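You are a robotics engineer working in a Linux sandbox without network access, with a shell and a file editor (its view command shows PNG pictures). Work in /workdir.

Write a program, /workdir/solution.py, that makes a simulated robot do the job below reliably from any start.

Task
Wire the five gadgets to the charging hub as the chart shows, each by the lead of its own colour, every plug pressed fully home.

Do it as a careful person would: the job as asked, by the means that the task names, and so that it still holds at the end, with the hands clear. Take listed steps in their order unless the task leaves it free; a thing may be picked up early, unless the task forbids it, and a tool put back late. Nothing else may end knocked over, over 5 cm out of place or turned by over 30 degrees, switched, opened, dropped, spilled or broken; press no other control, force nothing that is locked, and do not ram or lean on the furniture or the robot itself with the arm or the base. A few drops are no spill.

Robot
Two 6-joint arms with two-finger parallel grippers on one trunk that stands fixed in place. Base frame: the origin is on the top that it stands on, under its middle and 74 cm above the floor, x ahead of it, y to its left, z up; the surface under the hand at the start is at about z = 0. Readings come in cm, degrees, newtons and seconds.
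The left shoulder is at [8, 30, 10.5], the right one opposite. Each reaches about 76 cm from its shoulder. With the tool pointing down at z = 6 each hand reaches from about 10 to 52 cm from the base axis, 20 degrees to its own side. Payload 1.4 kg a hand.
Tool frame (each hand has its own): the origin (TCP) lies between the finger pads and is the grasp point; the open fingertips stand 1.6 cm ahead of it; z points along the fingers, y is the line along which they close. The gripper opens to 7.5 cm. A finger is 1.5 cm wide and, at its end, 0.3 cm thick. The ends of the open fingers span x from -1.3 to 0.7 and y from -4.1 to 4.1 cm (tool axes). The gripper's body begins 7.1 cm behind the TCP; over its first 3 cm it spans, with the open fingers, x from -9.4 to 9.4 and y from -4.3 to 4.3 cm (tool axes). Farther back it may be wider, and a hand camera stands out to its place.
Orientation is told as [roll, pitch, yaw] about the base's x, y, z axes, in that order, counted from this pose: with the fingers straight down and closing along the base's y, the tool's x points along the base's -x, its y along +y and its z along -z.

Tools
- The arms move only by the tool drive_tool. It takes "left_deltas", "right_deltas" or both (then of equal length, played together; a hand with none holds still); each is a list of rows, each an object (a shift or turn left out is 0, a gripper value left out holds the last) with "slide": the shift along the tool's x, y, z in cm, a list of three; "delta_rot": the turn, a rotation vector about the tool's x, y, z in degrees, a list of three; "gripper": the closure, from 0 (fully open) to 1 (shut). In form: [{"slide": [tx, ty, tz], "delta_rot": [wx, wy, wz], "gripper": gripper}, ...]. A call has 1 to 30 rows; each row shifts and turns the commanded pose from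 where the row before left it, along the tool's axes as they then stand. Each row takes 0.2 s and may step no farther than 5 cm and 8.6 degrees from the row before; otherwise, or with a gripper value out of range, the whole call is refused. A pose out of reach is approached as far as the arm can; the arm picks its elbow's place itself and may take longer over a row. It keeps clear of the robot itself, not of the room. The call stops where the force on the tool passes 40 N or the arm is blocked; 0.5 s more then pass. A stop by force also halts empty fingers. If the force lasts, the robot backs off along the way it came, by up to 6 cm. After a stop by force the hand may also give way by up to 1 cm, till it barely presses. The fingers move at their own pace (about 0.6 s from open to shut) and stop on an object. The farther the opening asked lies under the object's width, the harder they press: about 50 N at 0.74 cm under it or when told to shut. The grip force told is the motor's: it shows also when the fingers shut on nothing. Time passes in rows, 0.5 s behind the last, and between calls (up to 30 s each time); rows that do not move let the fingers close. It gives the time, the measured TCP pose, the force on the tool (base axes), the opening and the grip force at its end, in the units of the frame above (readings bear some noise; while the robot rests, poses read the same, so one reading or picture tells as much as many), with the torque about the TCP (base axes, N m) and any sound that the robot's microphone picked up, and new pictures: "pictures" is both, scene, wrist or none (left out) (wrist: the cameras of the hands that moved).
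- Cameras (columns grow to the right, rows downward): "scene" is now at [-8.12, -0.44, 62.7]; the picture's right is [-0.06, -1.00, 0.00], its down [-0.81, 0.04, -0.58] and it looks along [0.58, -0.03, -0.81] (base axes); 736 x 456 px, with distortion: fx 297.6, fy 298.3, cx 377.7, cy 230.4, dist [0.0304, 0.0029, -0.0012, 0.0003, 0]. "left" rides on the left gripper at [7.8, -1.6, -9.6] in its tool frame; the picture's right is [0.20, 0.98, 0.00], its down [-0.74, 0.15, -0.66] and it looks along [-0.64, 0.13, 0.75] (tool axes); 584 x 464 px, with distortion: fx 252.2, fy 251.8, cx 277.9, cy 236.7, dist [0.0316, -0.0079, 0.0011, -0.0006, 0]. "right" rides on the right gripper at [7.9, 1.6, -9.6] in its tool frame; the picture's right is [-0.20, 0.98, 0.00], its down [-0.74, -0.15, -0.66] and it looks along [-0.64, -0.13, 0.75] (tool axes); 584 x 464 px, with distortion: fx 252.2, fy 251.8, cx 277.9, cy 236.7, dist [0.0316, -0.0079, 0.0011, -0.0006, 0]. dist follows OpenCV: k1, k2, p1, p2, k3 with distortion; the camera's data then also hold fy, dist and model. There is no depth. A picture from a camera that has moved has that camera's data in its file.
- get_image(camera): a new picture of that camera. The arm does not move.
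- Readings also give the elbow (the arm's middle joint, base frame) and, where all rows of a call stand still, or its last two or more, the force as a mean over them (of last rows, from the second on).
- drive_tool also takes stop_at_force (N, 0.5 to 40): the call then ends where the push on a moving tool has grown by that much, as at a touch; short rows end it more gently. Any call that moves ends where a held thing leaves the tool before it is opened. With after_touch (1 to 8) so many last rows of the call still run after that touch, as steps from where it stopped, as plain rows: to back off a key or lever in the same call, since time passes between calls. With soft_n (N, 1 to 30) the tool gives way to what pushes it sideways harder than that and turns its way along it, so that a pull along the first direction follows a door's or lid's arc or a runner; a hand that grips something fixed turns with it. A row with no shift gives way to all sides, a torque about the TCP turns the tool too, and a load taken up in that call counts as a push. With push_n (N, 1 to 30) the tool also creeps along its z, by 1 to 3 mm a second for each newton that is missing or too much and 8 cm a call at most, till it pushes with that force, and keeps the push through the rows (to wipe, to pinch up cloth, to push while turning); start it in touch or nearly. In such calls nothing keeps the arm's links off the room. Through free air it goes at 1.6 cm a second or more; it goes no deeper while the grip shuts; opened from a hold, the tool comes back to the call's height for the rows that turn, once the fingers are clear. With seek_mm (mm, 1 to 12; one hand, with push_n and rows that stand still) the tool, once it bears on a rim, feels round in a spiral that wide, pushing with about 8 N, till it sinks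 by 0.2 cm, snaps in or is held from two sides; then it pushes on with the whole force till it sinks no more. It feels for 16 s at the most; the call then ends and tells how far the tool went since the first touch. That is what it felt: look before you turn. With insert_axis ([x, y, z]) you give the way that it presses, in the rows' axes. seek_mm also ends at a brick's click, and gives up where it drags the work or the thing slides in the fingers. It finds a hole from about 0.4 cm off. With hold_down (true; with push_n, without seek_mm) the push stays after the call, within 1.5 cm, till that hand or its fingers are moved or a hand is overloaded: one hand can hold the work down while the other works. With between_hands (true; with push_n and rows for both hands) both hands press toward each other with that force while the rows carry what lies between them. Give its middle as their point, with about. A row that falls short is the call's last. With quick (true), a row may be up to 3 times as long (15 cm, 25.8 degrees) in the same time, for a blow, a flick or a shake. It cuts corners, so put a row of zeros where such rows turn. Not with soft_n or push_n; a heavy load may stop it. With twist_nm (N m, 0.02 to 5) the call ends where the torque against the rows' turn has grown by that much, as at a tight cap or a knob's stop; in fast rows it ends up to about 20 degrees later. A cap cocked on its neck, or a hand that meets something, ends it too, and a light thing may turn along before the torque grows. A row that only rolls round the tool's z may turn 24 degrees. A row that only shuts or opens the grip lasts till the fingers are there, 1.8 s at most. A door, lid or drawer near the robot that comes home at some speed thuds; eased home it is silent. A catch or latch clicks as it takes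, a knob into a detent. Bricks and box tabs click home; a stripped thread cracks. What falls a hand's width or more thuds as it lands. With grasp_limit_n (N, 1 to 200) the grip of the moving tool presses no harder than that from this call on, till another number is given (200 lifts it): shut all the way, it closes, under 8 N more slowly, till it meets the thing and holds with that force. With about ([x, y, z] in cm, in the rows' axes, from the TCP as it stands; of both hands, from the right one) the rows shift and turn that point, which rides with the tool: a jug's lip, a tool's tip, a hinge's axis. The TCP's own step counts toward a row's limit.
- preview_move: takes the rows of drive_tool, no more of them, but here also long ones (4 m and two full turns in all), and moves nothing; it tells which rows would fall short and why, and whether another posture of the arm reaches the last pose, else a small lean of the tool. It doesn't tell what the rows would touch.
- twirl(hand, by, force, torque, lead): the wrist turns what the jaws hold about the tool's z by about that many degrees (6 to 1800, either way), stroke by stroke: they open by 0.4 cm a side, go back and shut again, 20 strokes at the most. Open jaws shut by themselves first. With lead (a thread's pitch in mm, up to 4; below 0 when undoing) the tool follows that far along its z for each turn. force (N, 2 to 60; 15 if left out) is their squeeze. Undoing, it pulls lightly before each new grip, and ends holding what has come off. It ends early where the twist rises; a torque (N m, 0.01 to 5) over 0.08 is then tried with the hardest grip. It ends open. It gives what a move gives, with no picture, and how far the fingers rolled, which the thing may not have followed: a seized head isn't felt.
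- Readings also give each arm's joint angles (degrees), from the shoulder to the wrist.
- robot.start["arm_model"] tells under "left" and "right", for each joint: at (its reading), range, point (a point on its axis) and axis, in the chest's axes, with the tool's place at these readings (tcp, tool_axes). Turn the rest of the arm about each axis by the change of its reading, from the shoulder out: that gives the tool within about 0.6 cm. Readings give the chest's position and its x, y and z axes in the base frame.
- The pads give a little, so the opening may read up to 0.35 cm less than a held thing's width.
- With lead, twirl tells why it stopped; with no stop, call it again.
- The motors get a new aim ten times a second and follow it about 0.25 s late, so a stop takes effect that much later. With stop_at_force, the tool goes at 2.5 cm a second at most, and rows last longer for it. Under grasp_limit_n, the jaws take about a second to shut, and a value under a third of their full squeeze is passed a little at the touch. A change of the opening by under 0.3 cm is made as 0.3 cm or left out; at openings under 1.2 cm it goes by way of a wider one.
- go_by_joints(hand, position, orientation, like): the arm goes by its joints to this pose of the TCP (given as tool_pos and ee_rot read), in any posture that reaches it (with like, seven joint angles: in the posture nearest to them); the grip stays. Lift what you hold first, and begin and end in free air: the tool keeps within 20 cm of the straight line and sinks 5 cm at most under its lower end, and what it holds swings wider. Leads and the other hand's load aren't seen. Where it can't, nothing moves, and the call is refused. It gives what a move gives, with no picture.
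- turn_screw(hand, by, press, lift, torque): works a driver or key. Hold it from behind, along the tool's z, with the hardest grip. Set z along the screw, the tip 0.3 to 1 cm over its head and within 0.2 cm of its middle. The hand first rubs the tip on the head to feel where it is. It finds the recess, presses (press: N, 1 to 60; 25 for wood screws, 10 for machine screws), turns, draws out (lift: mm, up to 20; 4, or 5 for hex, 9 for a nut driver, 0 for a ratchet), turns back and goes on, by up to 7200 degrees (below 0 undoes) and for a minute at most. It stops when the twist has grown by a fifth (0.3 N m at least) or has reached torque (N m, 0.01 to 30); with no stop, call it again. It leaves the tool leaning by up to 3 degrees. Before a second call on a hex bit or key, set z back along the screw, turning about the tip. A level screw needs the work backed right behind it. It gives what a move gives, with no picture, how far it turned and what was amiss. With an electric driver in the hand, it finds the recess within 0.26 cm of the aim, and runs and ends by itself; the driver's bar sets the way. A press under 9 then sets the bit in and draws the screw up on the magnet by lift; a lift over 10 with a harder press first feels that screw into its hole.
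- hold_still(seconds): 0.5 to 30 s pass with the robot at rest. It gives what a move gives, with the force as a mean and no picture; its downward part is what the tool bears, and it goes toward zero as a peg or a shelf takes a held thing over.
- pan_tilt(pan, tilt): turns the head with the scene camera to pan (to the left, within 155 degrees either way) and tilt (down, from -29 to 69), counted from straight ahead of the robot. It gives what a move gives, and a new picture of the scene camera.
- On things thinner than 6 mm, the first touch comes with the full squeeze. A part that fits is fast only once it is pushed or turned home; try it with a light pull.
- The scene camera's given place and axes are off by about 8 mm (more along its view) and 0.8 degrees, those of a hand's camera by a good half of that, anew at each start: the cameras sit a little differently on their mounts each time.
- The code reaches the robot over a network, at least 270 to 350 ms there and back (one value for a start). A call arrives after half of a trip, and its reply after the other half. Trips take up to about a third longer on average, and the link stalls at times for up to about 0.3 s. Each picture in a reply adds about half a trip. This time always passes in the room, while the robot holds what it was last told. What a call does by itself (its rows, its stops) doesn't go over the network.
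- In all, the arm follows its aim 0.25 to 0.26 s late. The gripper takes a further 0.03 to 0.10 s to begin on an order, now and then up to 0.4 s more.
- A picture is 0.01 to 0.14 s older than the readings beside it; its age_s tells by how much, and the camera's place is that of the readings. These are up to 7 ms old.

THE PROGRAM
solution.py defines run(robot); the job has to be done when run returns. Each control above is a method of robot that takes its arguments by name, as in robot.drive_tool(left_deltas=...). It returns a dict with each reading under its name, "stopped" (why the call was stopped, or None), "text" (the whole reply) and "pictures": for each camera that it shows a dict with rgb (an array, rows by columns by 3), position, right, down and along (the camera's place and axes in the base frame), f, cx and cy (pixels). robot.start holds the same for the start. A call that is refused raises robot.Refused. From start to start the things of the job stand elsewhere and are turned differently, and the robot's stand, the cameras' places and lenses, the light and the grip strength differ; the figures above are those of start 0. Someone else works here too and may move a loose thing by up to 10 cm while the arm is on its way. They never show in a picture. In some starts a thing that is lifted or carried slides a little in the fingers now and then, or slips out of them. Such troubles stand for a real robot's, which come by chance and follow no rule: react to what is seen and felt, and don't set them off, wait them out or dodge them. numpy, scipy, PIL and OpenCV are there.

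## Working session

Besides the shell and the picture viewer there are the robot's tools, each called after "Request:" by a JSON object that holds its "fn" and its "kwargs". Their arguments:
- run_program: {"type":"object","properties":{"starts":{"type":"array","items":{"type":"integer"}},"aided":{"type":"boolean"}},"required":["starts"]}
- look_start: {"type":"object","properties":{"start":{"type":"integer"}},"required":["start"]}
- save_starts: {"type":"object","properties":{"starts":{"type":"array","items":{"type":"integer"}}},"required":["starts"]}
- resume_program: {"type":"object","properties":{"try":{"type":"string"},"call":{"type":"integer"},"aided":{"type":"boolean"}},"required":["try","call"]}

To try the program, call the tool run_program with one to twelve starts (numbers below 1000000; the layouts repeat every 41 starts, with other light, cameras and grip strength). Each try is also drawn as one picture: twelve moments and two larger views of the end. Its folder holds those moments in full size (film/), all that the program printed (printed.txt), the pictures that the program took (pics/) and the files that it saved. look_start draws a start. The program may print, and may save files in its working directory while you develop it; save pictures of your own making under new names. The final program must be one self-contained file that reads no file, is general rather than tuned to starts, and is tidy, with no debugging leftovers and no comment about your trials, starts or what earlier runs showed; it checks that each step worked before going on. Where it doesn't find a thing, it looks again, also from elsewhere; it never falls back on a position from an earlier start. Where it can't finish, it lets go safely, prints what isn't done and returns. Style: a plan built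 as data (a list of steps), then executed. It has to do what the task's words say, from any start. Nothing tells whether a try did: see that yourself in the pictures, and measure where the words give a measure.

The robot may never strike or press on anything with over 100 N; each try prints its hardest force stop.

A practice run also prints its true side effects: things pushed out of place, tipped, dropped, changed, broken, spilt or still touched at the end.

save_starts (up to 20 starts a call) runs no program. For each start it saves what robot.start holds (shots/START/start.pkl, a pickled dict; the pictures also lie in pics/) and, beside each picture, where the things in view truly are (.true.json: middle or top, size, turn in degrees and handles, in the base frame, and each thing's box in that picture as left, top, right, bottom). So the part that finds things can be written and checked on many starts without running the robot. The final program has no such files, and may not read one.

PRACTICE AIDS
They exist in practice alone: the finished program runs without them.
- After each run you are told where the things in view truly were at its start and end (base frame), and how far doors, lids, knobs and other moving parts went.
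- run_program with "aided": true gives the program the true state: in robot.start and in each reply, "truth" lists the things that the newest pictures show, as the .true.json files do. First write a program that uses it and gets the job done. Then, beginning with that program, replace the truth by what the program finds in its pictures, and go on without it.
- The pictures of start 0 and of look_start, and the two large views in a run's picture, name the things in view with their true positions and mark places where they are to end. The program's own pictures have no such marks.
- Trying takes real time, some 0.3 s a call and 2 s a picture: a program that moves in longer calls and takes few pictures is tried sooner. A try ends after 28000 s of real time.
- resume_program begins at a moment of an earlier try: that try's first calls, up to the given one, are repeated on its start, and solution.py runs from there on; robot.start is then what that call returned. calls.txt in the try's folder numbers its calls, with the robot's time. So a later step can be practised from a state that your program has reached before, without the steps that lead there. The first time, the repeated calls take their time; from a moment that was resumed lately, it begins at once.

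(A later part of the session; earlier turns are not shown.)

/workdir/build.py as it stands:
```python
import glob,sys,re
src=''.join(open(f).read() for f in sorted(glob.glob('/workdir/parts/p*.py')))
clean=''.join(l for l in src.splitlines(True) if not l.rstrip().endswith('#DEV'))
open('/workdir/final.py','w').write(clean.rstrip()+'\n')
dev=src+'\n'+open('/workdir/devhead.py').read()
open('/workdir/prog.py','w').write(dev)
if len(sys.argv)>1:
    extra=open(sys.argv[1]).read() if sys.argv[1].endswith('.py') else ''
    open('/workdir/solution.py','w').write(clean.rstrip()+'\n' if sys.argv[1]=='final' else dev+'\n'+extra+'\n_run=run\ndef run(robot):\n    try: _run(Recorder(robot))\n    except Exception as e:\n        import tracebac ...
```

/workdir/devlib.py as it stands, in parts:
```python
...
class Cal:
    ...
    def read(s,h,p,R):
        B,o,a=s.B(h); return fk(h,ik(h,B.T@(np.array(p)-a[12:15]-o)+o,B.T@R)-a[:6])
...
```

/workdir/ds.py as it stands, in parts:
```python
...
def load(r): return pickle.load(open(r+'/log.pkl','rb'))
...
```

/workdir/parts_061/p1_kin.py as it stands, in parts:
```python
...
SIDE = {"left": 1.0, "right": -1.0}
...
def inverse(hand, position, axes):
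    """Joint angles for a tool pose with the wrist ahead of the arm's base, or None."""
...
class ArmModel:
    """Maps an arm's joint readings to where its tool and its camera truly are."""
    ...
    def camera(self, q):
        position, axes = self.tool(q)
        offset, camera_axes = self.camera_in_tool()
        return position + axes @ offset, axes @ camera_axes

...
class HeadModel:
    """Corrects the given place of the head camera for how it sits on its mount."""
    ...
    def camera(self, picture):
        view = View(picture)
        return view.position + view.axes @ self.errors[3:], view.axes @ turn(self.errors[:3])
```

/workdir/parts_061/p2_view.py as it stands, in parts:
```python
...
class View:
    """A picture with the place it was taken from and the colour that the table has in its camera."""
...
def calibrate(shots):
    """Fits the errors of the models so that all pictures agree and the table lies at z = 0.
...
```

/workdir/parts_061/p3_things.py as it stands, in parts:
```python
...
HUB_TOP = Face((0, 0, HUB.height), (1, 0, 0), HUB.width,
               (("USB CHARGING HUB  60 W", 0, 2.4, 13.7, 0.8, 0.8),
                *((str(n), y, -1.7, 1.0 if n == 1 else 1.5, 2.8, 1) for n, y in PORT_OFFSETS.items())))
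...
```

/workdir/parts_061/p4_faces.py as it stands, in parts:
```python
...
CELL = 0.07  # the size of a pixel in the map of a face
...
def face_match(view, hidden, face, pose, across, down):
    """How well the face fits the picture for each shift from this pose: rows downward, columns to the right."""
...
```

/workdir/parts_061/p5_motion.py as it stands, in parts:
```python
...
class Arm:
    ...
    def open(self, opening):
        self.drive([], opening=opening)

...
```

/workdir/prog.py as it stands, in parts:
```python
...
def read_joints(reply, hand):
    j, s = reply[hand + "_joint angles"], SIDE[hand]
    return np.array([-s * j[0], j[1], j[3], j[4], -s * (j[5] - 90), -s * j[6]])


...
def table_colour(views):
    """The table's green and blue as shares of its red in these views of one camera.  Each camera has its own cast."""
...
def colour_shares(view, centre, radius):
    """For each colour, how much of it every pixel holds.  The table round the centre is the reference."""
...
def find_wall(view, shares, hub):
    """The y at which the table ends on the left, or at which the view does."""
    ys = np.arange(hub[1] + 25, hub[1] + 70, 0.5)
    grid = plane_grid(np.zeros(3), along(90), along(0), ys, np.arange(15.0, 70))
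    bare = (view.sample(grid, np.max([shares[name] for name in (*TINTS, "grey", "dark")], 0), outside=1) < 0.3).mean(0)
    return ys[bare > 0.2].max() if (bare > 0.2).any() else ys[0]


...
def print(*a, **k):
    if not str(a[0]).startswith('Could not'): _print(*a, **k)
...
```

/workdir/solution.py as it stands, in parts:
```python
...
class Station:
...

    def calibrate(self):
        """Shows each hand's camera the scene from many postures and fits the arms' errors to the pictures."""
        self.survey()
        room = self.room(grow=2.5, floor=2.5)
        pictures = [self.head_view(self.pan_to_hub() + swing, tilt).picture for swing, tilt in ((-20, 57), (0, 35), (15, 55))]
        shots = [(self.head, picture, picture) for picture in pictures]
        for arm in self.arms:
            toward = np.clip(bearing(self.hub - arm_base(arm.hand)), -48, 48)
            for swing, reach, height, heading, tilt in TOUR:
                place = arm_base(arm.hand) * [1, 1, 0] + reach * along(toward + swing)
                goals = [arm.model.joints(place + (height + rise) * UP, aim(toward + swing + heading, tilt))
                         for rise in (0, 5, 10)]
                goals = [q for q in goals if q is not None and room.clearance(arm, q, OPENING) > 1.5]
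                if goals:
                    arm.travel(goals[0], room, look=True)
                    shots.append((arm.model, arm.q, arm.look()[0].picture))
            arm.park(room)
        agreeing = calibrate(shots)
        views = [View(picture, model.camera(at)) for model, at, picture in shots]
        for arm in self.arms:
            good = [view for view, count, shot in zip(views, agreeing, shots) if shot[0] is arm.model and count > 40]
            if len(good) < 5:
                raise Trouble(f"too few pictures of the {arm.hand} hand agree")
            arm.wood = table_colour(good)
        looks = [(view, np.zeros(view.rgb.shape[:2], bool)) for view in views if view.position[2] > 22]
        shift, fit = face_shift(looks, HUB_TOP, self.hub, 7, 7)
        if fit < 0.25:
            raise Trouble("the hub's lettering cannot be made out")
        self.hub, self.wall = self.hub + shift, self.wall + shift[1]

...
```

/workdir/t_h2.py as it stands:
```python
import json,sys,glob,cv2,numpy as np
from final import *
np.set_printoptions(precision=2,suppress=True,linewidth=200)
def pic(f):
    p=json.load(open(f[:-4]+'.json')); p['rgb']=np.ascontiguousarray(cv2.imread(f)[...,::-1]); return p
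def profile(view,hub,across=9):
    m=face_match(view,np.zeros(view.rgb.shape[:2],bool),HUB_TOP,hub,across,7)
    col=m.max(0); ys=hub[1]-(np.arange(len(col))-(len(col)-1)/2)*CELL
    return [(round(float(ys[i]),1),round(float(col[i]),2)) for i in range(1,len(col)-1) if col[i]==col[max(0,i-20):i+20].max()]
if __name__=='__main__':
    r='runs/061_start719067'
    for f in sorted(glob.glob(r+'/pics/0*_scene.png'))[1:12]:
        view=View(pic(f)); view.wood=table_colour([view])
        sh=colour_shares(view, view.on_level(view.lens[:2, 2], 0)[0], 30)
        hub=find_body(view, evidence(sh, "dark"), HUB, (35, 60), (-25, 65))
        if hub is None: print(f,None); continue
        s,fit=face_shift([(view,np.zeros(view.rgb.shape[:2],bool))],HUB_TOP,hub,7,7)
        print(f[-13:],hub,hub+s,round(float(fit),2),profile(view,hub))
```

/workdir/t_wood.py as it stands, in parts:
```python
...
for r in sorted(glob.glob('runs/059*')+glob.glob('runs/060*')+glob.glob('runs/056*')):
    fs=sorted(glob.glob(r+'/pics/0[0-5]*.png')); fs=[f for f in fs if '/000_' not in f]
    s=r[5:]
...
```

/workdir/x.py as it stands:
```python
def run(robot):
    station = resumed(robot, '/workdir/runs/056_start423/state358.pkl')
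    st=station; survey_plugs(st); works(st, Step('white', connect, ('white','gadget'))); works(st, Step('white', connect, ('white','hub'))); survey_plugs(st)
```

```bash
cd /workdir && sed -n 100,203p solution.py; sed -n 319,386p solution.py; cat devhead.py; cat res.sh; cat ds.py
```

```text
    wrist = forearm_end + axes[:, 2] * WRIST
    return np.array([shoulder, elbow, crank, forearm_end, wrist]), axes @ rx(q[4]) @ rz(q[5])


def forward(hand, q):
    points, axes = arm_links(hand, q)
    return points[-1] + axes @ TCP_FROM_WRIST, axes


def inverse(hand, position, axes):
    """Joint angles for a tool pose with the wrist ahead of the arm's base, or None."""
    wrist = position - axes @ TCP_FROM_WRIST - arm_base(hand)
    swing = bearing(wrist)
    m = rz(-swing) @ axes
    pitch = (np.degrees(np.arctan2(m[0, 2], m[2, 2])) + 60) % 360 - 60
    out = np.hypot(wrist[0], wrist[1]) - SHOULDER - WRIST * np.sin(np.radians(pitch))
    up = wrist[2] - WRIST * np.cos(np.radians(pitch))
    lower = np.hypot(FOREARM, CRANK)
    cosine = (out ** 2 + up ** 2 - UPPER_ARM ** 2 - lower ** 2) / (2 * UPPER_ARM * lower)
    if abs(cosine) > 0.97:
        return None
    bend = np.arccos(cosine)
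    shoulder = np.degrees(np.arctan2(out, up) - np.arctan2(lower * np.sin(bend), UPPER_ARM + lower * cosine))
    elbow = np.degrees(bend + np.arctan2(CRANK, FOREARM))
    return np.array([swing, shoulder, elbow, pitch - shoulder - elbow,
                     np.degrees(np.arcsin(np.clip(-m[1, 2], -1, 1))), np.degrees(np.arctan2(m[1, 0], m[1, 1]))])


def read_joints(reply, hand):
    j, s = reply[hand + "_joint angles"], SIDE[hand]
    return np.array([-s * j[0], j[1], j[3], j[4], -s * (j[5] - 90), -s * j[6]])


def read_pose(reply, hand):
    axes = Rotation.from_euler("xyz", reply[hand + "_ee_rot"], degrees=True).as_matrix() @ DOWN
    return np.array(reply[hand + "_tool_pos"], float), axes


class ArmModel:
    """Maps an arm's joint readings to where its tool and its camera truly are."""

    # joint zeros, camera turn, camera shift, base shift, base tilt
    SPREAD = np.array([2.0] * 3 + [3.0] * 3 + [0.4] * 3 + [0.3] * 3 + [0.8] * 3 + [0.7] * 2)

    def __init__(self, hand, start):
        self.hand = hand
        self.errors = np.zeros(len(self.SPREAD))
        position, axes = read_pose(start, hand)
        view = View(start["pictures"][hand])
        self.mount = axes.T @ (view.position - position), axes.T @ view.axes

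    def base(self):
        tilt = turn([*self.errors[15:17], 0])
        return arm_base(self.hand) + self.errors[12:15] - tilt @ arm_base(self.hand), tilt

    def tool(self, q):
        shift, tilt = self.base()
        position, axes = forward(self.hand, q + self.errors[:6])
        return shift + tilt @ position, tilt @ axes

    def links(self, q):
        shift, tilt = self.base()
        points, axes = arm_links(self.hand, q + self.errors[:6])
        return shift + points @ tilt.T, tilt @ axes

    def camera_in_tool(self):
        return self.mount[0] + self.errors[9:12], turn(self.errors[6:9]) @ self.mount[1]

    def camera(self, q):
        position, axes = self.tool(q)
        offset, camera_axes = self.camera_in_tool()
        return position + axes @ offset, axes @ camera_axes

    def joints(self, position, axes):
        """The readings at which the tool truly has this pose, or None if it is out of reach."""
        shift, tilt = self.base()
        q = inverse(self.hand, tilt.T @ (position - shift), tilt.T @ axes)
        if q is None:
            return None
        q = q - self.errors[:6]
        return q if (q > JOINT_LOW).all() and (q < JOINT_HIGH).all() else None

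    def lead_for_force(self, q, force, point):
        """How far each joint must be told beyond q to push with this force at this point of the tool."""
        poses = [self.tool(q + nudge) for nudge in np.vstack([np.zeros(6), 0.01 * np.eye(6)])]
        places = np.array([position + axes @ point for position, axes in poses])
        return (places[1:] - places[0]) @ force / np.radians(0.01) / STIFFNESS


class HeadModel:
    """Corrects the given place of the head camera for how it sits on its mount."""

    SPREAD = np.array([0.7] * 3 + [0.6, 0.6, 1.0])

    def __init__(self):
        self.errors = np.zeros(len(self.SPREAD))

    def camera(self, picture):
        view = View(picture)
        return view.position + view.axes @ self.errors[3:], view.axes @ turn(self.errors[:3])


# ---------------------------------------------------------------- cameras and calibration

def calibrate(shots):
    """Fits the errors of the models so that all pictures agree and the table lies at z = 0.

    Each shot is (model, what the model needs to place the camera, picture).
    """
    models = list(dict.fromkeys(model for model, _, _ in shots))
    starts = np.cumsum([0] + [len(model.SPREAD) for model in models])
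    play = [[0.02] * 6 if isinstance(model, HeadModel) else [0.2] * 3 + [0.07] * 3 for model, _, _ in shots]
    spread = np.concatenate([model.SPREAD for model in models] + play)
    a, b, local_a, local_b = matched_rays([View(picture, model.camera(at)) for model, at, picture in shots])

    def model_poses(values):
        for model, start in zip(models, starts):
            model.errors = values[start:start + len(model.SPREAD)].copy()
        poses = [model.camera(at) for model, at, _ in shots]
        return np.array([pose[0] for pose in poses]), np.array([pose[1] for pose in poses])

    def pose_slopes(values):
        places, axes = model_poses(values)
        slopes = np.c_[np.zeros((6 * len(shots), starts[-1])), np.eye(6 * len(shots))]
        for k in range(starts[-1]):
            new_places, new_axes = model_poses(values + 1e-3 * np.eye(len(values))[k])
            slopes[:, k] = np.c_[turn_vector(new_axes @ axes.transpose(0, 2, 1)), new_places - places].ravel() / 1e-3
        return slopes

    def sight_lines(values):
        places, axes = model_poses(values)
        loose = values[starts[-1]:].reshape(-1, 6)
        places, axes = places + loose[:, 3:], Rotation.from_rotvec(loose[:, :3], degrees=True).as_matrix() @ axes
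        return [places[a], np.einsum("nij,nj->ni", axes[a], local_a), places[b], np.einsum("nij,nj->ni", axes[b], local_b)]

    def misses(lines):
        return np.stack([epipolar_miss(lines[1], lines[3], lines[2] - lines[0]), crossing_points(*lines)[:, 2]])

    values = np.zeros(len(spread))
    on_table = np.zeros(len(a), bool)
    columns = np.c_[6 * a[:, None] + np.arange(6), 6 * b[:, None] + np.arange(6)]
    for step, width in enumerate([3, 2, 1, 0.6, 0.3, 0.2, 0.15, 0.15, 0.15, 0.12, 0.12, 0.12, 0.12]):
        lines = sight_lines(values)
        miss = misses(lines)
        points = crossing_points(*lines)
        blur = np.radians(0.12) * np.linalg.norm(points - lines[0], axis=1) / np.linalg.norm(
            np.cross(lines[1], lines[3]), axis=1) + 0.05
        if step == 7:
            sharp = (abs(miss[0]) < 0.3) & (blur < 0.4)
            on_table[sharp] = find_table(points[sharp])
        slopes = []
        for end, k in itertools.product((0, 2), range(6)):
            moved = list(lines)
            if k < 3:
                moved[end + 1] = lines[end + 1] @ turn(1e-3 * np.eye(3)[k]).T
            else:
                moved[end] = lines[end] + 1e-3 * np.eye(3)[k - 3]
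            slopes.append((misses(moved) - miss) / 1e-3)
        slopes = np.stack(slopes, -1)
        weight = np.stack([0.3 / (width ** 2 + miss[0] ** 2),
                           0.3 * on_table / (blur ** 2 + (miss[1] ** 2 if step > 7 else 0))])
        normal, pull = np.zeros((6 * len(shots),) * 2), np.zeros(6 * len(shots))
        np.add.at(normal, (columns[:, :, None], columns[:, None, :]), np.einsum("kn,kni,knj->nij", weight, slopes, slopes))
        np.add.at(pull, columns, np.einsum("kn,kni->ni", weight * miss, slopes))
        chain = pose_slopes(values)
        values = values - np.linalg.solve(chain.T @ normal @ chain + np.diag(spread ** -2.0),
                                          chain.T @ pull + values / spread ** 2)
    good = abs(misses(sight_lines(values))[0]) < 0.25
    return np.bincount(np.r_[a[good], b[good]], minlength=len(shots))


# ---------------------------------------------------------------- the things and how they look
import pickle as _pickle, time as _time
_log = None
LIMIT = 900
def note(*a):
    global _log
    if _log is None: _log = open('log.txt', 'w')
    np.set_printoptions(precision=2, suppress=True, linewidth=200)
    print(*a, file=_log, flush=True)
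_init = Trouble.__init__
def _told(s, *a): note('  raise', *a); _init(s, *a)
Trouble.__init__ = _told
_print = print
def print(*a, **k):
    if not str(a[0]).startswith('Could not'): _print(*a, **k)
class Recorder:
    def __init__(s, robot):
        s._r = robot; s.start = robot.start; s.Refused = robot.Refused; s.n = 0; s.f = open('calls.pkl', 'wb'); _pickle.dump(('start', {}, s.start), s.f)
    def __getattr__(s, name):
        def f(**k):
            if s.n > LIMIT: raise RuntimeError('call limit')
            r = getattr(s._r, name)(**k); s.n += 1
            if s.f.tell() > 30e6: s.f.close(); s.f = open(f'calls{s.n:05d}.pkl', 'wb')
            _pickle.dump((name, k, r), s.f); s.f.flush()
            t = [l for l in r['text'].split('\n') if not l.startswith(('left_', 'right_', 'chest', 'head', 't:', 'left joints', 'right joints', 'taken')) and 'stops so far' not in l]
            note(f'#{s.n} t={r.get("t")}', name if name != 'drive_tool' else '', *list(r.get('pictures') or {}), *(['##', t] if t else []))
            return r
        return f
_PLAIN = ('hub', 'wall', 'ports', 'gadgets', 'measured', 'plugged', 'snaps', 'pops', 'misses', 'on_top', 'on_edge', 'pushes', 'stuck', 'wood')
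def snap(st):
    if not isinstance(st.robot, Recorder): return
    d = {k: getattr(st, k) for k in _PLAIN if hasattr(st, k)}; d['head'] = st.head.errors
    d['arms'] = [dict(errors=a.model.errors, mount=a.model.mount, told=a.told, lead=a.lead, parked=a.parked, wood=a.wood) for a in st.arms]
    _pickle.dump(d, open(f'state{st.robot.n}.pkl', 'wb')); note('SNAP', st.robot.n)
def restore(st, path):
    d = _pickle.load(open(path, 'rb'))
    st.wood = np.array([0.8, 0.56])
    for k in _PLAIN:
        if k in d: setattr(st, k, d[k])
    st.head.errors = d['head']; st.plugged = list(st.plugged)
    for a, e in zip(st.arms, d['arms']):
        a.model.errors, a.model.mount, a.told, a.lead, a.parked = e['errors'], e['mount'], e['told'], e['lead'], e['parked']; a.wood = e.get('wood', np.array([0.8, 0.56]))
    if isinstance(st.robot, Recorder): st.robot.n = int(re.findall(r'state(\d+)', path)[0])
    return st
def resumed(robot, path):
    st = Station.__new__(Station); s0 = robot.start
    first = _pickle.load(open('/workdir/runs/011_start54/calls.pkl', 'rb'))[2]
    class R: start = dict(s0, pictures=first['pictures'])
    Station.__init__(st, R); st.robot = robot; st.reply = s0
    return restore(st, path)
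#!/bin/bash
# res.sh run call [code]: solution.py that goes on from a saved state
cat > /workdir/x.py <<EOT
def run(robot):
    station = resumed(robot, '/workdir/runs/$1/state$2.pkl')
    ${3:-survey_plugs(station); print(wire(station))}
EOT
cd /workdir && python3 build.py x.py && python3 -c "import prog"
import pickle,glob,numpy as np
def logs(pat='runs/010_start*'):
    return {int(r.split('start')[1]):r for r in sorted(glob.glob(pat))}
def load(r): return pickle.load(open(r+'/log.pkl','rb'))
def alltruth(L):
    T={}
    for l in L:
        for t in l['r'].get('truth',[]): T[t['name']]=t
    return T
def scenes(L): return [l['r']['pictures']['scene'] for l in L[1:] if 'scene' in l['r'].get('pictures',{})]
def calls(r):
    out=[]
    for p in sorted(glob.glob(r+'/calls*.pkl')):
        with open(p,'rb') as f:
            while True:
                try: out.append(pickle.load(f))
                except EOFError: break
    return out
```

```bash
cd /workdir && sed -n 1720,1900p solution.py; sed -n 2560,2693p solution.py
```

```text
def cord_map(station, colour):
    """How plainly each pixel of the head view shows this cord; where something may hide it, it counts a little."""
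    view, hidden, shares = station.scene
    crossed = np.max([shares[name + " cord"] for name in unlike(colour)], 0)
    cord = np.maximum(shares[colour + " cord"], 0.3 * crossed)
    cord[hidden | covered(view, fixed_solids(station, colour), 1)] = 0.3
    cord[covered(view, [placed(block(-2.7, 1, 2.0, 0, 1), pose) for pose in station.loose[colour].values()])] = 0
    return cord


def trace_cord(view, cord, length, starts, finish=None):
    """The likeliest course of a cord from one of these poses, toward its other end if that is known.

    Gives a pose for every cm of its length, and whether the cord shows there.
    """
    turns = np.arange(-36, 37, 9)
    courses, scores = np.array([[[*start, 1.0]] for start in starts]), np.zeros(len(starts))
    for left in range(length)[::-1]:
        last = courses[:, -1, None]
        angles = np.radians(last[..., 2] + turns / 2)
        places = last[..., :2] + np.stack([np.cos(angles), np.sin(angles)], -1)
        shown = view.sample(np.dstack([places, np.full(angles.shape, 0.2)]), cord)
        retraced = (abs(places[:, :, None] - courses[:, None, :-4, :2]).max(-1) < 0.6).any(-1)
        steps = np.dstack([places, last[..., 2] + turns, shown]).reshape(-1, 4)
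        totals = (scores[:, None] + ramp(shown, 0.1, 0.7) * (1 - 0.8 * retraced) - 0.3 * (turns / 36) ** 2).ravel()
        ranks = totals if finish is None else totals - np.maximum(np.hypot(*(steps[:, :2] - finish[:2]).T) - left - 2, 0)
        order = np.argsort(-ranks)
        firsts = np.unique(np.round(steps[order, :3] / [0.4, 0.4, 15]), axis=0, return_index=True)[1]
        keep = order[np.sort(firsts)[:250]]
        courses, scores = np.concatenate([courses[keep // len(turns)], steps[keep, None]], 1), totals[keep]
    return courses[0, :, :3], courses[0, :, 3] > 0.35


def cord_end(station, colour, end):
    """The pose at which the cord seems to leave a plug, lying or plugged in, or None if the plug does not show."""
    if (colour, end) in station.plugged:
        _, pose, socket = station.socket(colour, end)
        view = station.scene[0]
        return np.r_[view.on_level(view.project(socket - 3.6 * along(pose[2])), 0.2)[0, :2], pose[2] + 180]
    pose = station.loose[colour].get(end)
    return None if pose is None else pose - 3.2 * along(pose[2]) + [0, 0, 180]


def trace_lead(station, colour, end="gadget"):
    """The course of a lead from this end to the other, and where it shows.  Without a plug, any stretch of it will do."""
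    view, cord, length = station.scene[0], cord_map(station, colour), GADGETS[colour].cord
    start, finish = (cord_end(station, colour, name) for name in (end, other_end(end)))
    if start is not None:
        return trace_cord(view, cord, length, [start], finish)
    if finish is None:
        grid = plane_grid(0.2 * UP, along(0), along(90), np.arange(4, station.hub[0] - 5, 0.25),
                          np.arange(station.hub[1] - 42, station.wall - 2, 0.25))
        above = view.sample(grid, cord)
        thin = cv2.blur(above, (5, 5)) - cv2.blur(above, (21, 21))
        seed = grid.reshape(-1, 3)[thin.argmax(), :2]
        course, shown = trace_cord(view, cord, length, [(*seed, heading) for heading in range(0, 360, 15)])
        finish = course[np.cumsum(shown - 0.5).argmax()] + [0, 0, 180]
    course, shown = trace_cord(view, cord, length, [finish])
    return course[::-1] + [0, 0, 180], shown[::-1]


def anchored_strand(station, colour, end):
    """The stretch of a lead next to the plug that is in at this end."""
    return trace_lead(station, colour, end)[0][:GADGETS[colour].cord // 3]


def gaps_to(places, course):
    return np.linalg.norm(places[..., None, :2] - course[:, :2], axis=-1).min(-1)


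def is_draped(station, colour):
    """Whether a good part of a lead lies on or behind the hub or the gadgets."""
    view, course = station.scene[0], trace_lead(station, colour)[0]
    behind = view.sample(course[None] * [1, 1, 0], covered(view, fixed_solids(station)).astype(np.float32))
    return behind.sum() > 9


def is_arched(station, colour):
    """Whether a lead arches over the router.  Only on that white top can a cord be made out."""
    view = station.scene[0]
    top = view.rgb[covered(view, [placed(top_of(GADGETS["white"].solids[0]) * [0.85, 0.85, 1], station.gadgets["white"])])]
    if colour == "white" or not len(top):
        return False
    tinged = tint_share(top / (np.median(top, 0) + 1), np.divide(TINTS[colour], TINTS["white"])) > 0.2
    return tinged.sum() > 8 and is_draped(station, colour)


def is_crossed(station, colour):
    """Whether another lead lies over or under this one."""
    def line(name):
        plugs = [pose - back * along(pose[2]) for pose in station.loose[name].values() for back in (0, 1, 2)]
        return np.vstack([trace_lead(station, name)[0], *plugs])

    return gaps_to(line(colour), np.vstack([line(name) for name in GADGETS if name != colour])).min() < 0.75


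def lies_under(station, colour, end, pose):
    """Whether the strand from the plug that is in passes over the loose one.  Taken with it, it would drag the gadget along."""
    if (colour, other_end(end)) not in station.plugged:
        return False
    return gaps_to(pose - BY_HANDLE * along(pose[2]), anchored_strand(station, colour, other_end(end))) < 1.9


def is_empty(station, colour, end):
    """Whether a socket is in plain view and no cord comes out of it."""
    view, hidden, shares = station.scene
    _, pose, socket = station.socket(colour, end)
    grid = plane_grid(socket, along(pose[2] + 90), along(pose[2]), np.linspace(-0.8, 0.8, 9), np.linspace(-4.5, -3, 4))
    cord = np.maximum(shares[colour + " cord"], hidden | covered(view, station.standing_before(pose)))
    return (end == "hub" or colour in station.measured) and view.sample(grid, cord).max(1).mean() < 0.45


def survey_plugs(station):
    station.survey()
    if not station.all_home:
        station.plugged = [plug for plug in station.plugged if not is_empty(station, *plug)]
    station.loose = {colour: free_plugs(station, colour, station.scene) for colour in GADGETS}


# ---------------------------------------------------------------- taking plugs and cords

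PLUG_TILT = 42
HOVER = 6.5
CARRY = 3.5
STAND_OFF = 6.5
LOOK_RISE = 5.5  # from this far above its socket, the face shows below the fingers
BY_HANDLE = 1.35  # how far behind the front of its handle a plug is taken
CORD_OPENING = 2.0
CORD_GRIP = 0.26  # fingers that shut fully would sink a cord into their pads, where it is not felt and may cling
CORD_TILTS = (0, 20, PLUG_TILT)  # upright fingers have most of their pads on a cord
HIGHLIGHTS = {"white": 0.75, "blue": 0.5}  # a highlight on a plug seems to hold up to so much of these colours


def plug_hold(heading=0, tilt=PLUG_TILT, lean=0, back=BY_HANDLE):
    """The tool's pose in a lying plug's frame, with the fingertips on the table on either side of it."""
    axes = rx(lean) @ aim(heading, tilt)
    return -back * along(0) - 0.75 * along(heading) + 0.012 * abs(lean) * UP - axes @ FINGER_HEEL, axes


def facing(socket, heading, held, gap, across=0.0, rise=0.0):
    """The tool's pose that holds the front of a plug's handle this far before a socket."""
    axes = rz(heading) @ held[1].T
    return socket + rz(heading) @ [-gap, across, rise] - axes @ held[0], axes


def held_as_planned(shape, tilt=PLUG_TILT):
    place, axes = plug_hold(0, tilt)
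    return (shape.height / 2 * UP - place) @ axes, axes.T


def viewpoint(arm, socket, heading, held):
    """A pose before a socket with the plug's nose down, so that the hand's camera sees it against the table."""
    far = ramp(distance(socket, arm_base(arm.hand)), 54, 59)
    position, axes = facing(socket, heading, (held[0], held[1] @ ry(-18)), STAND_OFF, 0, 0.5)
    return position + 4 * far * along(bearing(arm_base(arm.hand) - socket)), axes


def can_take(arm, pose, hold, room, slack=0):
    return arm.reaches([tool_at(pose + [0, 0, twist], hold, rise) for twist in {-slack, slack} for rise in (0, HOVER)],
                       room, 0.2, 3.0)


def arms_for_socket(station, colour, end):
    _, pose, socket = station.socket(colour, end)
    held = held_as_planned(plug_shape(colour, end))
    poses = [facing(socket, pose[2], held, gap, 0, rise) for gap, rise in ((0.5, 0), (STAND_OFF, 0), (STAND_OFF, LOOK_RISE))]
    return [arm for arm in sorted(station.arms, key=lambda arm: distance(arm_base(arm.hand), socket))
            if arm.reaches(poses + [viewpoint(arm, socket, pose[2], held)], station.room(), -0.3, 2.0)]


def is_entangled(view, shares, colour, shape, pose):
    """Whether another cord passes over a plug or close beside it, so that the fingers would take both."""
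    top = covered(view, [placed(block(-shape.length, 0, shape.width - 0.5, 0.5, shape.height), pose)])
    between_fingers = plane_grid(placed(np.array([-BY_HANDLE, 0, 0.25]), pose), along(pose[2] + 90), along(pose[2]),
                                 np.arange(-shape.width / 2 - 0.8, shape.width / 2 + 0.85, 0.1), np.linspace(-1.0, 0.4, 8))
    others = [(shares[name], HIGHLIGHTS.get(name, 0.35)) for name in unlike(colour)]
    return any((share[top] > level).sum() > 0.07 * top.sum() or (view.sample(between_fingers, share) > level).sum() > 3
               for share, level in others)


def look_closely(station, arm, colour, shape, pose):
            station.let_go()
            survey_plugs(station)


def connect(station, colour, end):
    """Plugs one end of a lead into its socket; if need be, the plug is first laid where it can be taken from behind."""
    lay_outs = 0 if is_begun(station, colour) or is_arched(station, colour) else 2
    for _ in range(6):
        make_ready(station, colour, end)
        pose, arms = station.loose[colour].get(end), arms_for_socket(station, colour, end)
        if not arms:
            raise Trouble(f"no arm gets at the {end}'s socket for the {colour} lead")
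        arms = [arm for arm in arms if pose is not None and can_take(arm, pose, plug_hold(), station.room(floor=-5), 4)]
        blocked = pose is None or was_missed(station, colour, pose) or lies_under(station, colour, end, pose)
        if lay_outs and lay_out(station, colour, end, disorder(station, colour, end, arms and not blocked)):
            lay_outs -= 1
            continue
        if blocked and tug(station, colour, end) or pose is not None and not arms and make_handy(station, colour, end, pose):
            continue
        if not arms:
            raise Trouble(f"no hand can get at the {colour} plug for the {end}")
        if take_plug(station, arms[0], colour, end, pose, plug_hold()):
            return insert(station, arms[0], colour, end)
        station.on_top = None
        station.on_edge.append((colour, pose))
        plan = plan_relay(station, colour, end, pose, [(arms[0], plug_hold())], stretch=True)
        if lay_outs or not plan:
            station.misses.append((colour, pose))
            station.let_go()
        else:
            station.on_edge.append((colour, plan[-1]))
            lay_down(station, colour, end, *plan)
    raise Trouble(f"the {colour} plug does not lie as it should")


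def stand_unplugged(station):
    stand_gadgets(station, [colour for colour in GADGETS if (colour, "gadget") not in set(station.plugged) - set(station.stuck)])


def connect_arched(station):
    """Plugs in the leads that arch over a gadget as they lie.  Once it is down, the arch would roll the plug onto its edge."""
    for colour in GADGETS:
        if not is_begun(station, colour) and is_arched(station, colour):
            stand_gadgets(station, [colour])
            connect(station, colour, "gadget")


def check_plugs(station):
    """Feels for the plugs whose sockets look empty and, while a snap is missing, for the others: first for those that stuck."""
    survey_plugs(station)
    for plug in sorted(station.plugged[::-1], key=lambda plug: plug not in station.stuck):
        for arm in arms_for_socket(station, *plug)[:1 + (plug in station.stuck)]:
            if plug in station.plugged and (is_empty(station, *plug) or not station.all_home):
                try:
                    press_again(station, arm, *plug)
                except Trouble:
                    station.let_go()
                survey_plugs(station)
    if not station.all_home:
        raise Trouble("a plug has not been heard to snap home")


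# ---------------------------------------------------------------- the plan

@dataclass(frozen=True)
class Step:
    title: str
    action: object
    arguments: tuple = ()


PREPARATION = [Step("fold the arms out of the way", Station.fold_arms),
               Step("find the hub", Station.find_hub),
               Step("read the chart", Station.read_chart),
               Step("calibrate the arms", Station.calibrate),
               Step("find the gadgets and the leads", survey_plugs)]
TIDYING = [Step("draw the leads off the gadgets", free_leads),
           Step("plug in the leads that arch over a gadget", connect_arched),
           Step("stand the gadgets against the rail", stand_unplugged)]
CLOSING = [Step("check that every plug is home", check_plugs),
           Step("take the hands clear", survey_plugs)]
ROUNDS = 3
TRIES = 4


def wiring_plan(station):
    """The plugging steps that are still to do: first for a lead that is begun, then for those nearest to the sockets.

    The gadget's plug lies on the sockets' side of its hairpin.  Taking it first opens the hairpin; the other would flip it over.
    """
    def rank(colour):
        return not is_begun(station, colour), -max((pose[0] for pose in station.loose[colour].values()), default=0)

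    return [Step(f"plug the {colour} lead into {target}", connect, (colour, end)) for colour in sorted(GADGETS, key=rank)
            for end, target in (("gadget", f"the {GADGETS[colour].name}"), ("hub", f"port {station.ports[colour]}"))
            if (colour, end) not in station.plugged]


def works(station, step):
    """Runs a step.  After trouble the hands let go and it is tried again."""
    for _ in range(TRIES):
        try:
            step.action(station, *step.arguments)
            return True
        except Trouble as trouble:
            print(f"Could not {step.title}: {trouble}.")
            station.let_go()
    return False


def wire(station):
    """Runs the wiring plan, which is put in order anew after every step, and again for what is left.  Gives what stays undone."""
    for _ in range(ROUNDS):
        put_off = []
        for step in TIDYING:
            works(station, step)
        while plan := [step for step in wiring_plan(station) if step not in put_off]:
            if works(station, plan[0]):
                put_off = [step for step in put_off if step.arguments[0] != plan[0].arguments[0]]
            else:
                put_off.append(plan[0])
        undone = [step for step in CLOSING if not works(station, step)] + wiring_plan(station)
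        if not undone:
            break
    return undone


def run(robot):
    station = Station(robot)
    if all(works(station, step) for step in PREPARATION):
        undone = [step.title for step in wire(station)]
    else:
        undone = ["wire the gadgets"]
    print("Not done: " + "; ".join(undone) if undone else "All five gadgets are wired to the hub.")
```

```bash
cd /workdir && python3 build.py dev && python3 build.py final && cat > t_h3.py <<'E'
import pickle,re,time
from t_h2 import *
from ds import calls
def peaks(col,hub):
    ys=hub[1]-(np.arange(len(col))-(len(col)-1)/2)*CELL
    return [(round(float(ys[i]),1),round(float(col[i]),2)) for i in range(1,len(col)-1) if col[i]==col[max(0,i-20):i+20].max()]
def report(views,hub):
    looks=[(v,np.zeros(v.rgb.shape[:2],bool)) for v in views if v.position[2]>22]
    t=time.time()
    M=np.array([face_match(*l,HUB_TOP,hub,12,7) for l in looks])
    print(' ',len(looks),'sq',peaks((np.maximum(M,0)**2).sum(0).max(0),hub),round(time.time()-t,1))
    print('     max',peaks(M.max(0).max(0),hub))
    return M
if __name__=='__main__':
    r='runs/061_start719067'; s=pickle.load(open('shots/719067/start.pkl','rb'))
    head=HeadModel(); models={h:ArmModel(h,s) for h in SIDE}; shots=[]
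    for f in sorted(glob.glob(r+'/pics/0[0-5]*.png')):
        n,c=re.findall(r'(\d+)_(\w+).png',f)[0]; n=int(n)
        if not 12<=n<56: continue
        p=pic(f)
        if c=='scene': shots.append((head,p,p)); continue
        v=View(p); m=models[c]; axes=v.axes@m.mount[1].T; pos=v.position-axes@m.mount[0]
        shots.append((m,inverse(c,pos,axes),p))
    print(calibrate(shots))
    views=[View(p,m.camera(at)) for m,at,p in shots]
    pickle.dump((views,head.errors),open('v719.pkl','wb'))
    M=report(views,np.array([48.15,11.87,0]))
    for m in M: print(peaks(m.max(0),[0,11.87]))
E
python3 t_h3.py
```

```text
[1525 1621 1709 1532 1266  801  744 1279  268 1215  492  624  683  981 1255  515  893 1058 1224  574  988  383  132  952  890]
  18 sq [(21.5, 0.17), (18.8, 0.57), (15.3, 1.72), (11.7, 2.61), (8.1, 3.04), (4.5, 4.13), (0.9, 1.8)] 0.5
     max [(23.0, 0.24), (18.9, 0.26), (15.3, 0.44), (11.7, 0.55), (7.9, 0.59), (4.4, 0.72), (0.7, 0.54)]
[(22.3, 0.19), (18.7, 0.21), (15.3, 0.42), (11.7, 0.53), (8.2, 0.5), (4.7, 0.51), (1.2, 0.35)]
[(22.0, 0.2), (18.9, 0.26), (15.3, 0.44), (11.7, 0.55), (8.2, 0.51), (4.7, 0.55), (1.1, 0.37)]
[(23.5, 0.19), (21.5, 0.16), (18.0, 0.18), (15.3, 0.38), (11.7, 0.52), (8.2, 0.46), (4.6, 0.54), (1.0, 0.38)]
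[(23.7, 0.19), (18.9, 0.19), (15.2, 0.34), (11.5, 0.48), (7.9, 0.59), (4.4, 0.72), (0.9, 0.46)]
[(22.5, 0.22), (19.2, 0.21), (15.4, 0.39), (11.7, 0.48), (8.1, 0.49), (4.5, 0.57), (0.9, 0.32)]
[(23.3, 0.16), (19.6, 0.21), (15.4, 0.33), (11.8, 0.46), (8.1, 0.57), (4.5, 0.7), (0.9, 0.48)]
[(21.1, 0.23), (17.9, 0.26), (14.9, 0.24), (11.4, 0.41), (7.7, 0.53), (4.2, 0.66), (0.7, 0.54)]
[(23.3, 0.19), (19.6, 0.17), (15.0, 0.27), (11.4, 0.44), (7.7, 0.54), (4.2, 0.63), (0.7, 0.48)]
[(21.1, 0.18), (17.4, 0.23), (15.4, 0.35), (11.8, 0.46), (8.2, 0.5), (4.6, 0.55), (1.1, 0.38)]
[(23.0, 0.24), (19.9, 0.25), (15.2, 0.37), (11.6, 0.47), (7.9, 0.59), (4.4, 0.65), (0.9, 0.43)]
[(21.7, 0.18), (17.0, 0.16), (13.7, 0.19), (11.2, 0.19), (8.2, 0.29), (5.4, 0.24), (0.4, 0.29)]
[(22.9, 0.15), (18.9, 0.23), (15.4, 0.32), (11.9, 0.32), (8.2, 0.35), (4.7, 0.4), (1.4, 0.22)]
[(23.1, 0.11), (18.8, 0.17), (15.4, 0.21), (11.7, 0.17), (8.0, 0.23), (4.6, 0.3), (2.6, 0.18), (0.9, 0.2)]
[(22.0, 0.18), (18.6, 0.22), (15.4, 0.3), (11.8, 0.33), (8.2, 0.37), (4.6, 0.38), (2.0, 0.2)]
[(23.8, 0.21), (18.4, 0.21), (15.4, 0.38), (11.9, 0.42), (8.3, 0.42), (4.7, 0.49), (-0.0, 0.37)]
[(21.2, 0.13), (18.8, 0.21), (15.5, 0.32), (12.1, 0.29), (8.3, 0.32), (4.7, 0.38), (1.6, 0.17)]
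[(22.9, 0.18), (18.8, 0.24), (15.3, 0.32), (12.1, 0.28), (8.2, 0.29), (4.6, 0.33), (1.5, 0.19)]
[(21.8, 0.15), (19.1, 0.22), (15.6, 0.28), (12.2, 0.27), (8.5, 0.29), (4.9, 0.37), (1.5, 0.19)]
```

```bash
cd /workdir && python3 build.py dev && cat > t_h4.py <<'E'
import pickle,re,glob,sys
import prog
from prog import *
prog.note=lambda *a:None
np.set_printoptions(precision=2,suppress=True,linewidth=200)
def first_calls(r,n):
    out=[]
    for p in sorted(glob.glob(r+'/calls*.pkl')):
        with open(p,'rb') as f:
            while len(out)<n:
                try: out.append(pickle.load(f))
                except EOFError: break
    return out
for r in sorted(x for a in sys.argv[1:] for x in glob.glob(f'runs/{a}_start*')):
    sn=sorted(int(re.findall(r'state(\d+)',f)[0]) for f in glob.glob(r+'/state*.pkl'))
    D=[(k,pickle.load(open(f'{r}/state{k}.pkl','rb'))) for k in sn[:8]]
    D=[(k,d) for k,d in D if d['head'].any()]
    if not D: continue
    k,d=D[0]; C=first_calls(r,k+1); s=C[0][2]
    head=HeadModel(); head.errors=d['head']; models={h:ArmModel(h,s) for h in SIDE}
    for h,e in zip(('left','right'),d['arms']): models[h].errors=e['errors']
    views=[];heads=[]
    for name,kw,rep in C[1:]:
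        for c,p in (rep.get('pictures') or {}).items():
            if c=='scene':
                if not views: heads.append(View(p,head.camera(p)))
            else: views.append(View(p,models[c].camera(read_joints(rep,c))))
    hub=d['hub']
    looks=[(v,np.zeros(v.rgb.shape[:2],bool)) for v in heads[-3:]+views if v.position[2]>22]
    M=np.array([face_match(*l,HUB_TOP,hub,16,7) for l in looks])
    col=(np.maximum(M,0)**2).sum(0).max(0); ys=-(np.arange(len(col))-(len(col)-1)/2)*CELL
    v=heads[-1]; v.wood=table_colour([heads[0]])
    wall=find_wall(v,colour_shares(v,hub-[15,0,0],25),hub)
    print(r[5:],int(r.split('start')[1])%41,hub[:2],'true %.2f other %.2f ratio %.2f'%(col[abs(ys)<1].max(),col[abs(ys)>2].max(),col[abs(ys)<1].max()/col[abs(ys)>2].max()),'wall %.1f new %.1f'%(d['wall'],wall),flush=True)
E
(python3 t_h4.py 049 054 > o1.txt 2>&1 & python3 t_h4.py 055 056 > o2.txt 2>&1; wait); cat o1.txt o2.txt; python3 build.py final
```

```text
049_start330 2 [47.49  9.57] true 5.80 other 3.54 ratio 1.64 wall 58.6 new 58.6
049_start331 3 [47.52  4.57] true 6.66 other 4.40 ratio 1.52 wall 54.1 new 53.6
049_start332 4 [47.42  4.56] true 7.50 other 4.95 ratio 1.52 wall 55.1 new 53.6
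049_start334 6 [47.26  9.54] true 5.26 other 3.31 ratio 1.59 wall 59.0 new 58.0
049_start343 15 [47.28  4.54] true 6.68 other 4.06 ratio 1.64 wall 53.5 new 53.5
049_start345 17 [47.45 -5.48] true 6.92 other 4.50 ratio 1.54 wall 43.5 new 43.5
049_start355 27 [47.31  4.55] true 8.43 other 5.51 ratio 1.53 wall 52.1 new 53.6
049_start357 29 [47.34 24.58] true 6.48 other 4.42 ratio 1.47 wall 75.1 new 73.1
049_start358 30 [47.28  4.53] true 7.03 other 5.12 ratio 1.37 wall 55.0 new 53.5
049_start363 35 [47.42 -5.39] true 7.65 other 4.53 ratio 1.69 wall 46.6 new 43.6
049_start364 36 [47.23  4.62] true 8.69 other 5.85 ratio 1.49 wall 52.6 new 53.1
049_start367 39 [47.25 -0.4 ] true 8.48 other 5.27 ratio 1.61 wall 48.1 new 48.6
054_start369 0 [47.3   4.59] true 8.80 other 5.63 ratio 1.56 wall 53.6 new 53.6
054_start377 8 [47.09  4.52] true 8.38 other 5.55 ratio 1.51 wall 52.0 new 53.0
054_start378 9 [47.24  4.77] true 3.98 other 3.01 ratio 1.32 wall 46.8 new 53.3
054_start379 10 [47.37  4.58] true 8.08 other 5.23 ratio 1.55 wall 56.1 new 53.6
054_start380 11 [47.36 24.58] true 6.70 other 4.78 ratio 1.40 wall 74.1 new 73.1
054_start383 14 [47.25 -5.47] true 1.04 other 0.55 ratio 1.89 wall 42.0 new 43.5
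054_start387 18 [47.12 -0.41] true 7.00 other 4.31 ratio 1.62 wall 48.1 new 48.1
054_start393 24 [47.34 -5.4 ] true 6.88 other 4.47 ratio 1.54 wall 44.1 new 43.6
054_start396 27 [47.26  4.61] true 7.99 other 5.49 ratio 1.46 wall 54.1 new 53.6
054_start400 31 [47.24  4.6 ] true 8.99 other 5.56 ratio 1.62 wall 54.1 new 53.6
054_start403 34 [47.39  4.61] true 8.44 other 5.43 ratio 1.55 wall 52.1 new 53.6
054_start407 38 [47.4  44.71] true 5.17 other 3.37 ratio 1.54 wall 93.2 new 93.2
055_start370 1 [47.38 44.84] true 5.72 other 4.16 ratio 1.37 wall 92.3 new 93.3
055_start374 5 [47.33 44.66] true 4.97 other 3.35 ratio 1.48 wall 92.7 new 93.2
055_start381 12 [47.17 44.64] true 6.14 other 4.37 ratio 1.41 wall 93.6 new 92.6
055_start382 13 [47.5  44.86] true 2.96 other 1.86 ratio 1.59 wall 93.9 new 93.4
055_start385 16 [47.25 -5.42] true 8.35 other 5.45 ratio 1.53 wall 43.1 new 43.6
055_start388 19 [47.17 -0.44] true 6.69 other 3.80 ratio 1.76 wall 49.1 new 48.1
055_start391 22 [47.27 24.66] true 7.73 other 5.47 ratio 1.41 wall 73.2 new 73.2
055_start392 23 [47.47  4.61] true 7.81 other 4.95 ratio 1.58 wall 52.1 new 53.6
055_start394 25 [47.34  4.54] true 3.40 other 2.47 ratio 1.38 wall 50.5 new 53.5
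055_start397 28 [47.23 44.63] true 5.63 other 3.95 ratio 1.43 wall 92.1 new 93.1
055_start401 32 [47.28  4.57] true 8.84 other 5.61 ratio 1.57 wall 53.1 new 53.6
055_start409 40 [47.26  4.6 ] true 7.99 other 4.87 ratio 1.64 wall 53.6 new 53.6
056_start411 1 [47.25 44.63] true 6.51 other 4.86 ratio 1.34 wall 94.6 new 93.1
056_start413 3 [47.38  4.62] true 6.86 other 4.55 ratio 1.51 wall 53.1 new 53.1
056_start417 7 [47.27  4.53] true 5.96 other 3.63 ratio 1.64 wall 54.5 new 53.5
056_start423 13 [47.53 44.78] true 3.20 other 2.02 ratio 1.59 wall 94.3 new 93.3
056_start427 17 [47.52 -5.43] true 7.26 other 4.61 ratio 1.58 wall 43.6 new 43.6
056_start430 20 [47.36  4.57] true 8.35 other 5.38 ratio 1.55 wall 52.6 new 53.6
056_start431 21 [47.37 -5.47] true 8.13 other 4.82 ratio 1.69 wall 45.5 new 43.5
056_start436 26 [47.3  14.54] true 7.94 other 5.45 ratio 1.46 wall 63.0 new 63.0
056_start437 27 [47.29  4.57] true 8.58 other 5.59 ratio 1.53 wall 53.1 new 53.6
056_start443 33 [47.33 14.59] true 5.12 other 3.12 ratio 1.64 wall 64.6 new 63.6
056_start447 37 [47.31 24.64] true 5.94 other 4.64 ratio 1.28 wall 73.6 new 73.1
056_start448 38 [47.35 44.62] true 5.00 other 3.72 ratio 1.34 wall 91.6 new 93.1
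```

```bash
cd /workdir && grep -n "HUB_TOP, self.hub, 7, 7\|self.wall + shift" parts/*.py; python3 - <<'E'
import glob
f=[f for f in glob.glob('/workdir/parts/p*.py') if 'self.wall + shift' in open(f).read()][0]
s=open(f).read(); i=s.index('    def calibrate(self)'); print(f); print(s[i:i+2600])
E
sed -n 1020,1125p solution.py
```

```text
parts/p6_station.py:78:                shift, fit = face_shift([(view, np.zeros(view.rgb.shape[:2], bool))], HUB_TOP, self.hub, 7, 7)
parts/p6_station.py:158:        shift, fit = face_shift(looks, HUB_TOP, self.hub, 7, 7)
parts/p6_station.py:162:        self.hub, self.wall = self.hub + shift, self.wall + shift[1]
/workdir/parts/p6_station.py
    def calibrate(self):
        """Shows each hand's camera the scene from many postures and fits the arms' errors to the pictures."""
        self.survey()
        room = self.room(grow=2.5, floor=2.5)
        pictures = [self.head_view(self.pan_to_hub() + swing, tilt).picture for swing, tilt in ((-20, 57), (0, 35), (15, 55))]
        shots = [(self.head, picture, picture) for picture in pictures]
        for arm in self.arms:
            toward = np.clip(bearing(self.hub - arm_base(arm.hand)), -48, 48)
            for swing, reach, height, heading, tilt in TOUR:
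                place = arm_base(arm.hand) * [1, 1, 0] + reach * along(toward + swing)
                goals = [arm.model.joints(place + (height + rise) * UP, aim(toward + swing + heading, tilt))
                         for rise in (0, 5, 10)]
                goals = [q for q in goals if q is not None and room.clearance(arm, q, OPENING) > 1.5]
                if goals:
                    arm.travel(goals[0], room, look=True)
                    shots.append((arm.model, arm.q, arm.look()[0].picture))
            arm.park(room)
        agreeing = calibrate(shots)
        note("calibrated", agreeing, *(m.errors for m in (self.head, *(a.model for a in self.arms))))  #DEV
        views = [View(picture, model.camera(at)) for model, at, picture in shots]
        for arm in self.arms:
            good = [view for view, count, shot in zip(views, agreeing, shots) if shot[0] is arm.model and count > 40]
            if len(good) < 5:
                raise Trouble(f"too few pictures of the {arm.hand} hand agree")
            arm.wood = table_colour(good)
        note("wood", self.wood, *(arm.wood for arm in self.arms))  #DEV
        looks = [(view, np.zeros(view.rgb.shape[:2], bool)) for view in views if view.position[2] > 22]
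        shift, fit = face_shift(looks, HUB_TOP, self.hub, 7, 7)
        note("hub", self.hub + shift, shift, fit)  #DEV
        if fit < 0.25:
            raise Trouble("the hub's lettering cannot be made out")
        self.hub, self.wall = self.hub + shift, self.wall + shift[1]

    def let_go(self):
        """Sets down whatever a hand holds and lifts the hand clear."""
        for arm in self.arms:
            if not arm.parked and self.hub is not None:
                with contextlib.suppress(Trouble):
                    arm.let_go(self.room(floor=-5))

    def socket(self, colour, end):
        """The body that takes this end of a lead, its pose, and the socket's place."""
        if end == "hub":
            body, pose, offset = HUB, self.hub, PORT_OFFSETS[self.ports[colour]
    def row(self, start, goal):
        """The row that leads from one joint command to another, and its size in cm."""
        (position, axes), (new_position, new_axes) = forward(self.hand, start), forward(self.hand, goal)
        slide, twist = axes.T @ (new_position - position), turn_vector(axes.T @ new_axes)
        return {"slide": slide.tolist(), "delta_rot": twist.tolist()}, max(np.linalg.norm(slide), np.linalg.norm(twist) / 1.72)

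    def rows_through(self, commands, step):
        """Rows of at most this step (or, for 0, one a command) through these joint commands, and the command after each."""
        fine = [self.told]
        for command in commands:
            single = not step and self.row(fine[-1], command)[1] < 4.95
            fine += [command] if single else joint_line(fine[-1], command, 0.3 * min(step, 3) or 2.5)
        rows, last = [], fine[0]
        for q, ahead in zip(fine[1:], [*fine[2:], None]):
            if ahead is None or self.row(last, ahead)[1] > step:
                rows.append((self.row(last, q)[0], q))
                last = q
        return rows

    def drive(self, commands, step=4.5, opening=None, still=0, look=False, **options):
        """Plays joint commands."""
        rows = self.rows_through(commands, step)
        rows += [({}, rows[-1][1] if rows else self.told)] * max(still + look, not rows)
        if opening is not None:
            rows[0] = {**rows[0][0], "gripper": float(np.clip(1 - opening / OPENING, 0, 1))}, rows[0][1]
        while rows:
            batch, rows = rows[:30], rows[30:]
            reply = self.station.call("drive_tool", **{self.hand + "_deltas": [row for row, _ in batch]},
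                                      pictures="wrist" if look and not rows else "none", **options)
            self.told = batch[-1][1]
            if reply["stopped"] or "as far as the arm can" in reply["text"]:
                for arm in self.station.arms:
                    arm.told = arm.q
                self.shyness += 0.8 * ("meet the robot's body" in reply["text"] and self.shyness < 2)
                raise Trouble(f"the {self.hand} arm stopped: {reply['stopped'] or 'it fell short'}")
            self.trail[:0] = [command for _, command in batch[::-1]]

    def shut(self, opening=0.0):
        """Closes the fingers.  The readings afterwards tell what they hold, even if the touch was lost for a moment."""
        with contextlib.suppress(Trouble):
            self.drive([], opening=opening)
        self.rest_height = self.pose[0][2]

    def open(self, opening):
        self.drive([], opening=opening)

    def look(self):
        """What the hand's camera shows now, and the pixels that the hand itself hides."""
        pictures = self.station.reply.get("pictures") or {}
        if self.hand not in pictures:
            pictures = self.station.robot.get_image(camera=self.hand)["pictures"]
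        view = View(pictures[self.hand], self.model.camera(self.q), self.wood)
        return view, covered(view, self.solids(self.q, self.opening)[:3], 3)

    def follow(self, path, push=None, **options):
        """Goes along a path of joint readings, with the lead that each joint's way of moving needs.

        The push is a force that the tool is to exert meanwhile, and the point of the tool where it acts.
        """
        commands, last, way = [], self.q, np.zeros(6)
        for q in path:
            way = np.where(abs(q - last) > 0.06, np.sign(q - last), way)
            last = np.where(abs(q - last) > 0.06, q, last)
            commands.append(q + self.lead[1] * (1 + way) / 2 + self.lead[-1] * (1 - way) / 2
                            + (self.model.lead_for_force(q, *push) if push else 0))
        self.drive(commands, **options)
        if not push:
            surprise = np.clip(path[-1] - self.q, -0.6, 0.6)
            for sign in (1, -1):
                self.lead[sign] = np.clip(self.lead[sign] + surprise * np.where(way == sign, 0.7, 0.3), -2.5, 2.5)

    def exerted(self, direction, point):
        """The force along a direction that the joints' lag behind their command stands for."""
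        unit = self.model.lead_for_force(self.q, direction, point)
        return (self.told - self.q - self.middle_lead) @ unit / (unit @ unit)

    def straight(self, goal, start=None, step=1.0):
        """The joint path of a straight move to a pose, or None if it leaves the arm's reach."""
        start = start or self.pose
        twist = turn_vector(start[1].T @ goal[1])
        count = int(max(np.linalg.norm(goal[0] - start[0]), np.linalg.norm(twist) / 3) / step) + 1
        path = [self.model.joints(start[0] + (goal[0] - start[0]) * k / count, start[1] @ turn(twist * k / count))
                for k in range(1, count + 1)]
        path = [q for k, q in enumerate(path, 1) if q is not None or 2 < k or k == count]  # it may begin at a joint's limit
        return None if any(q is None for q in path) else path

    def move(self, position, axes=None, **options):
        path = self.straight((position, self.pose[1] if axes is None else axes))
        if path is None:
            raise Trouble(f"the {self.hand} arm cannot reach that far")
        self.follow(path, **options)

    def settle(self, position, axes, within=0.08, **options):
        """Moves to a pose and corrects what the friction leaves."""
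        for _ in range(3):
            self.move(position, axes, **options)
            if np.linalg.norm(self.pose[0] - position) < within:
                break

    def is_clear(self, path, room, margin, opening=None):
        opening = self.opening if opening is None else opening
        return path is not None and all(room.clearance(self, q, opening) > margin for q in path[::-1])

    def route(self, start, goal, room, opening):
        """A joint path that keeps clear of the room: direct, by way of raised poses, or by a detour."""
        at_ends = min(room.clearance(self, q, opening) - 0.2 for q in (start, goal))
```

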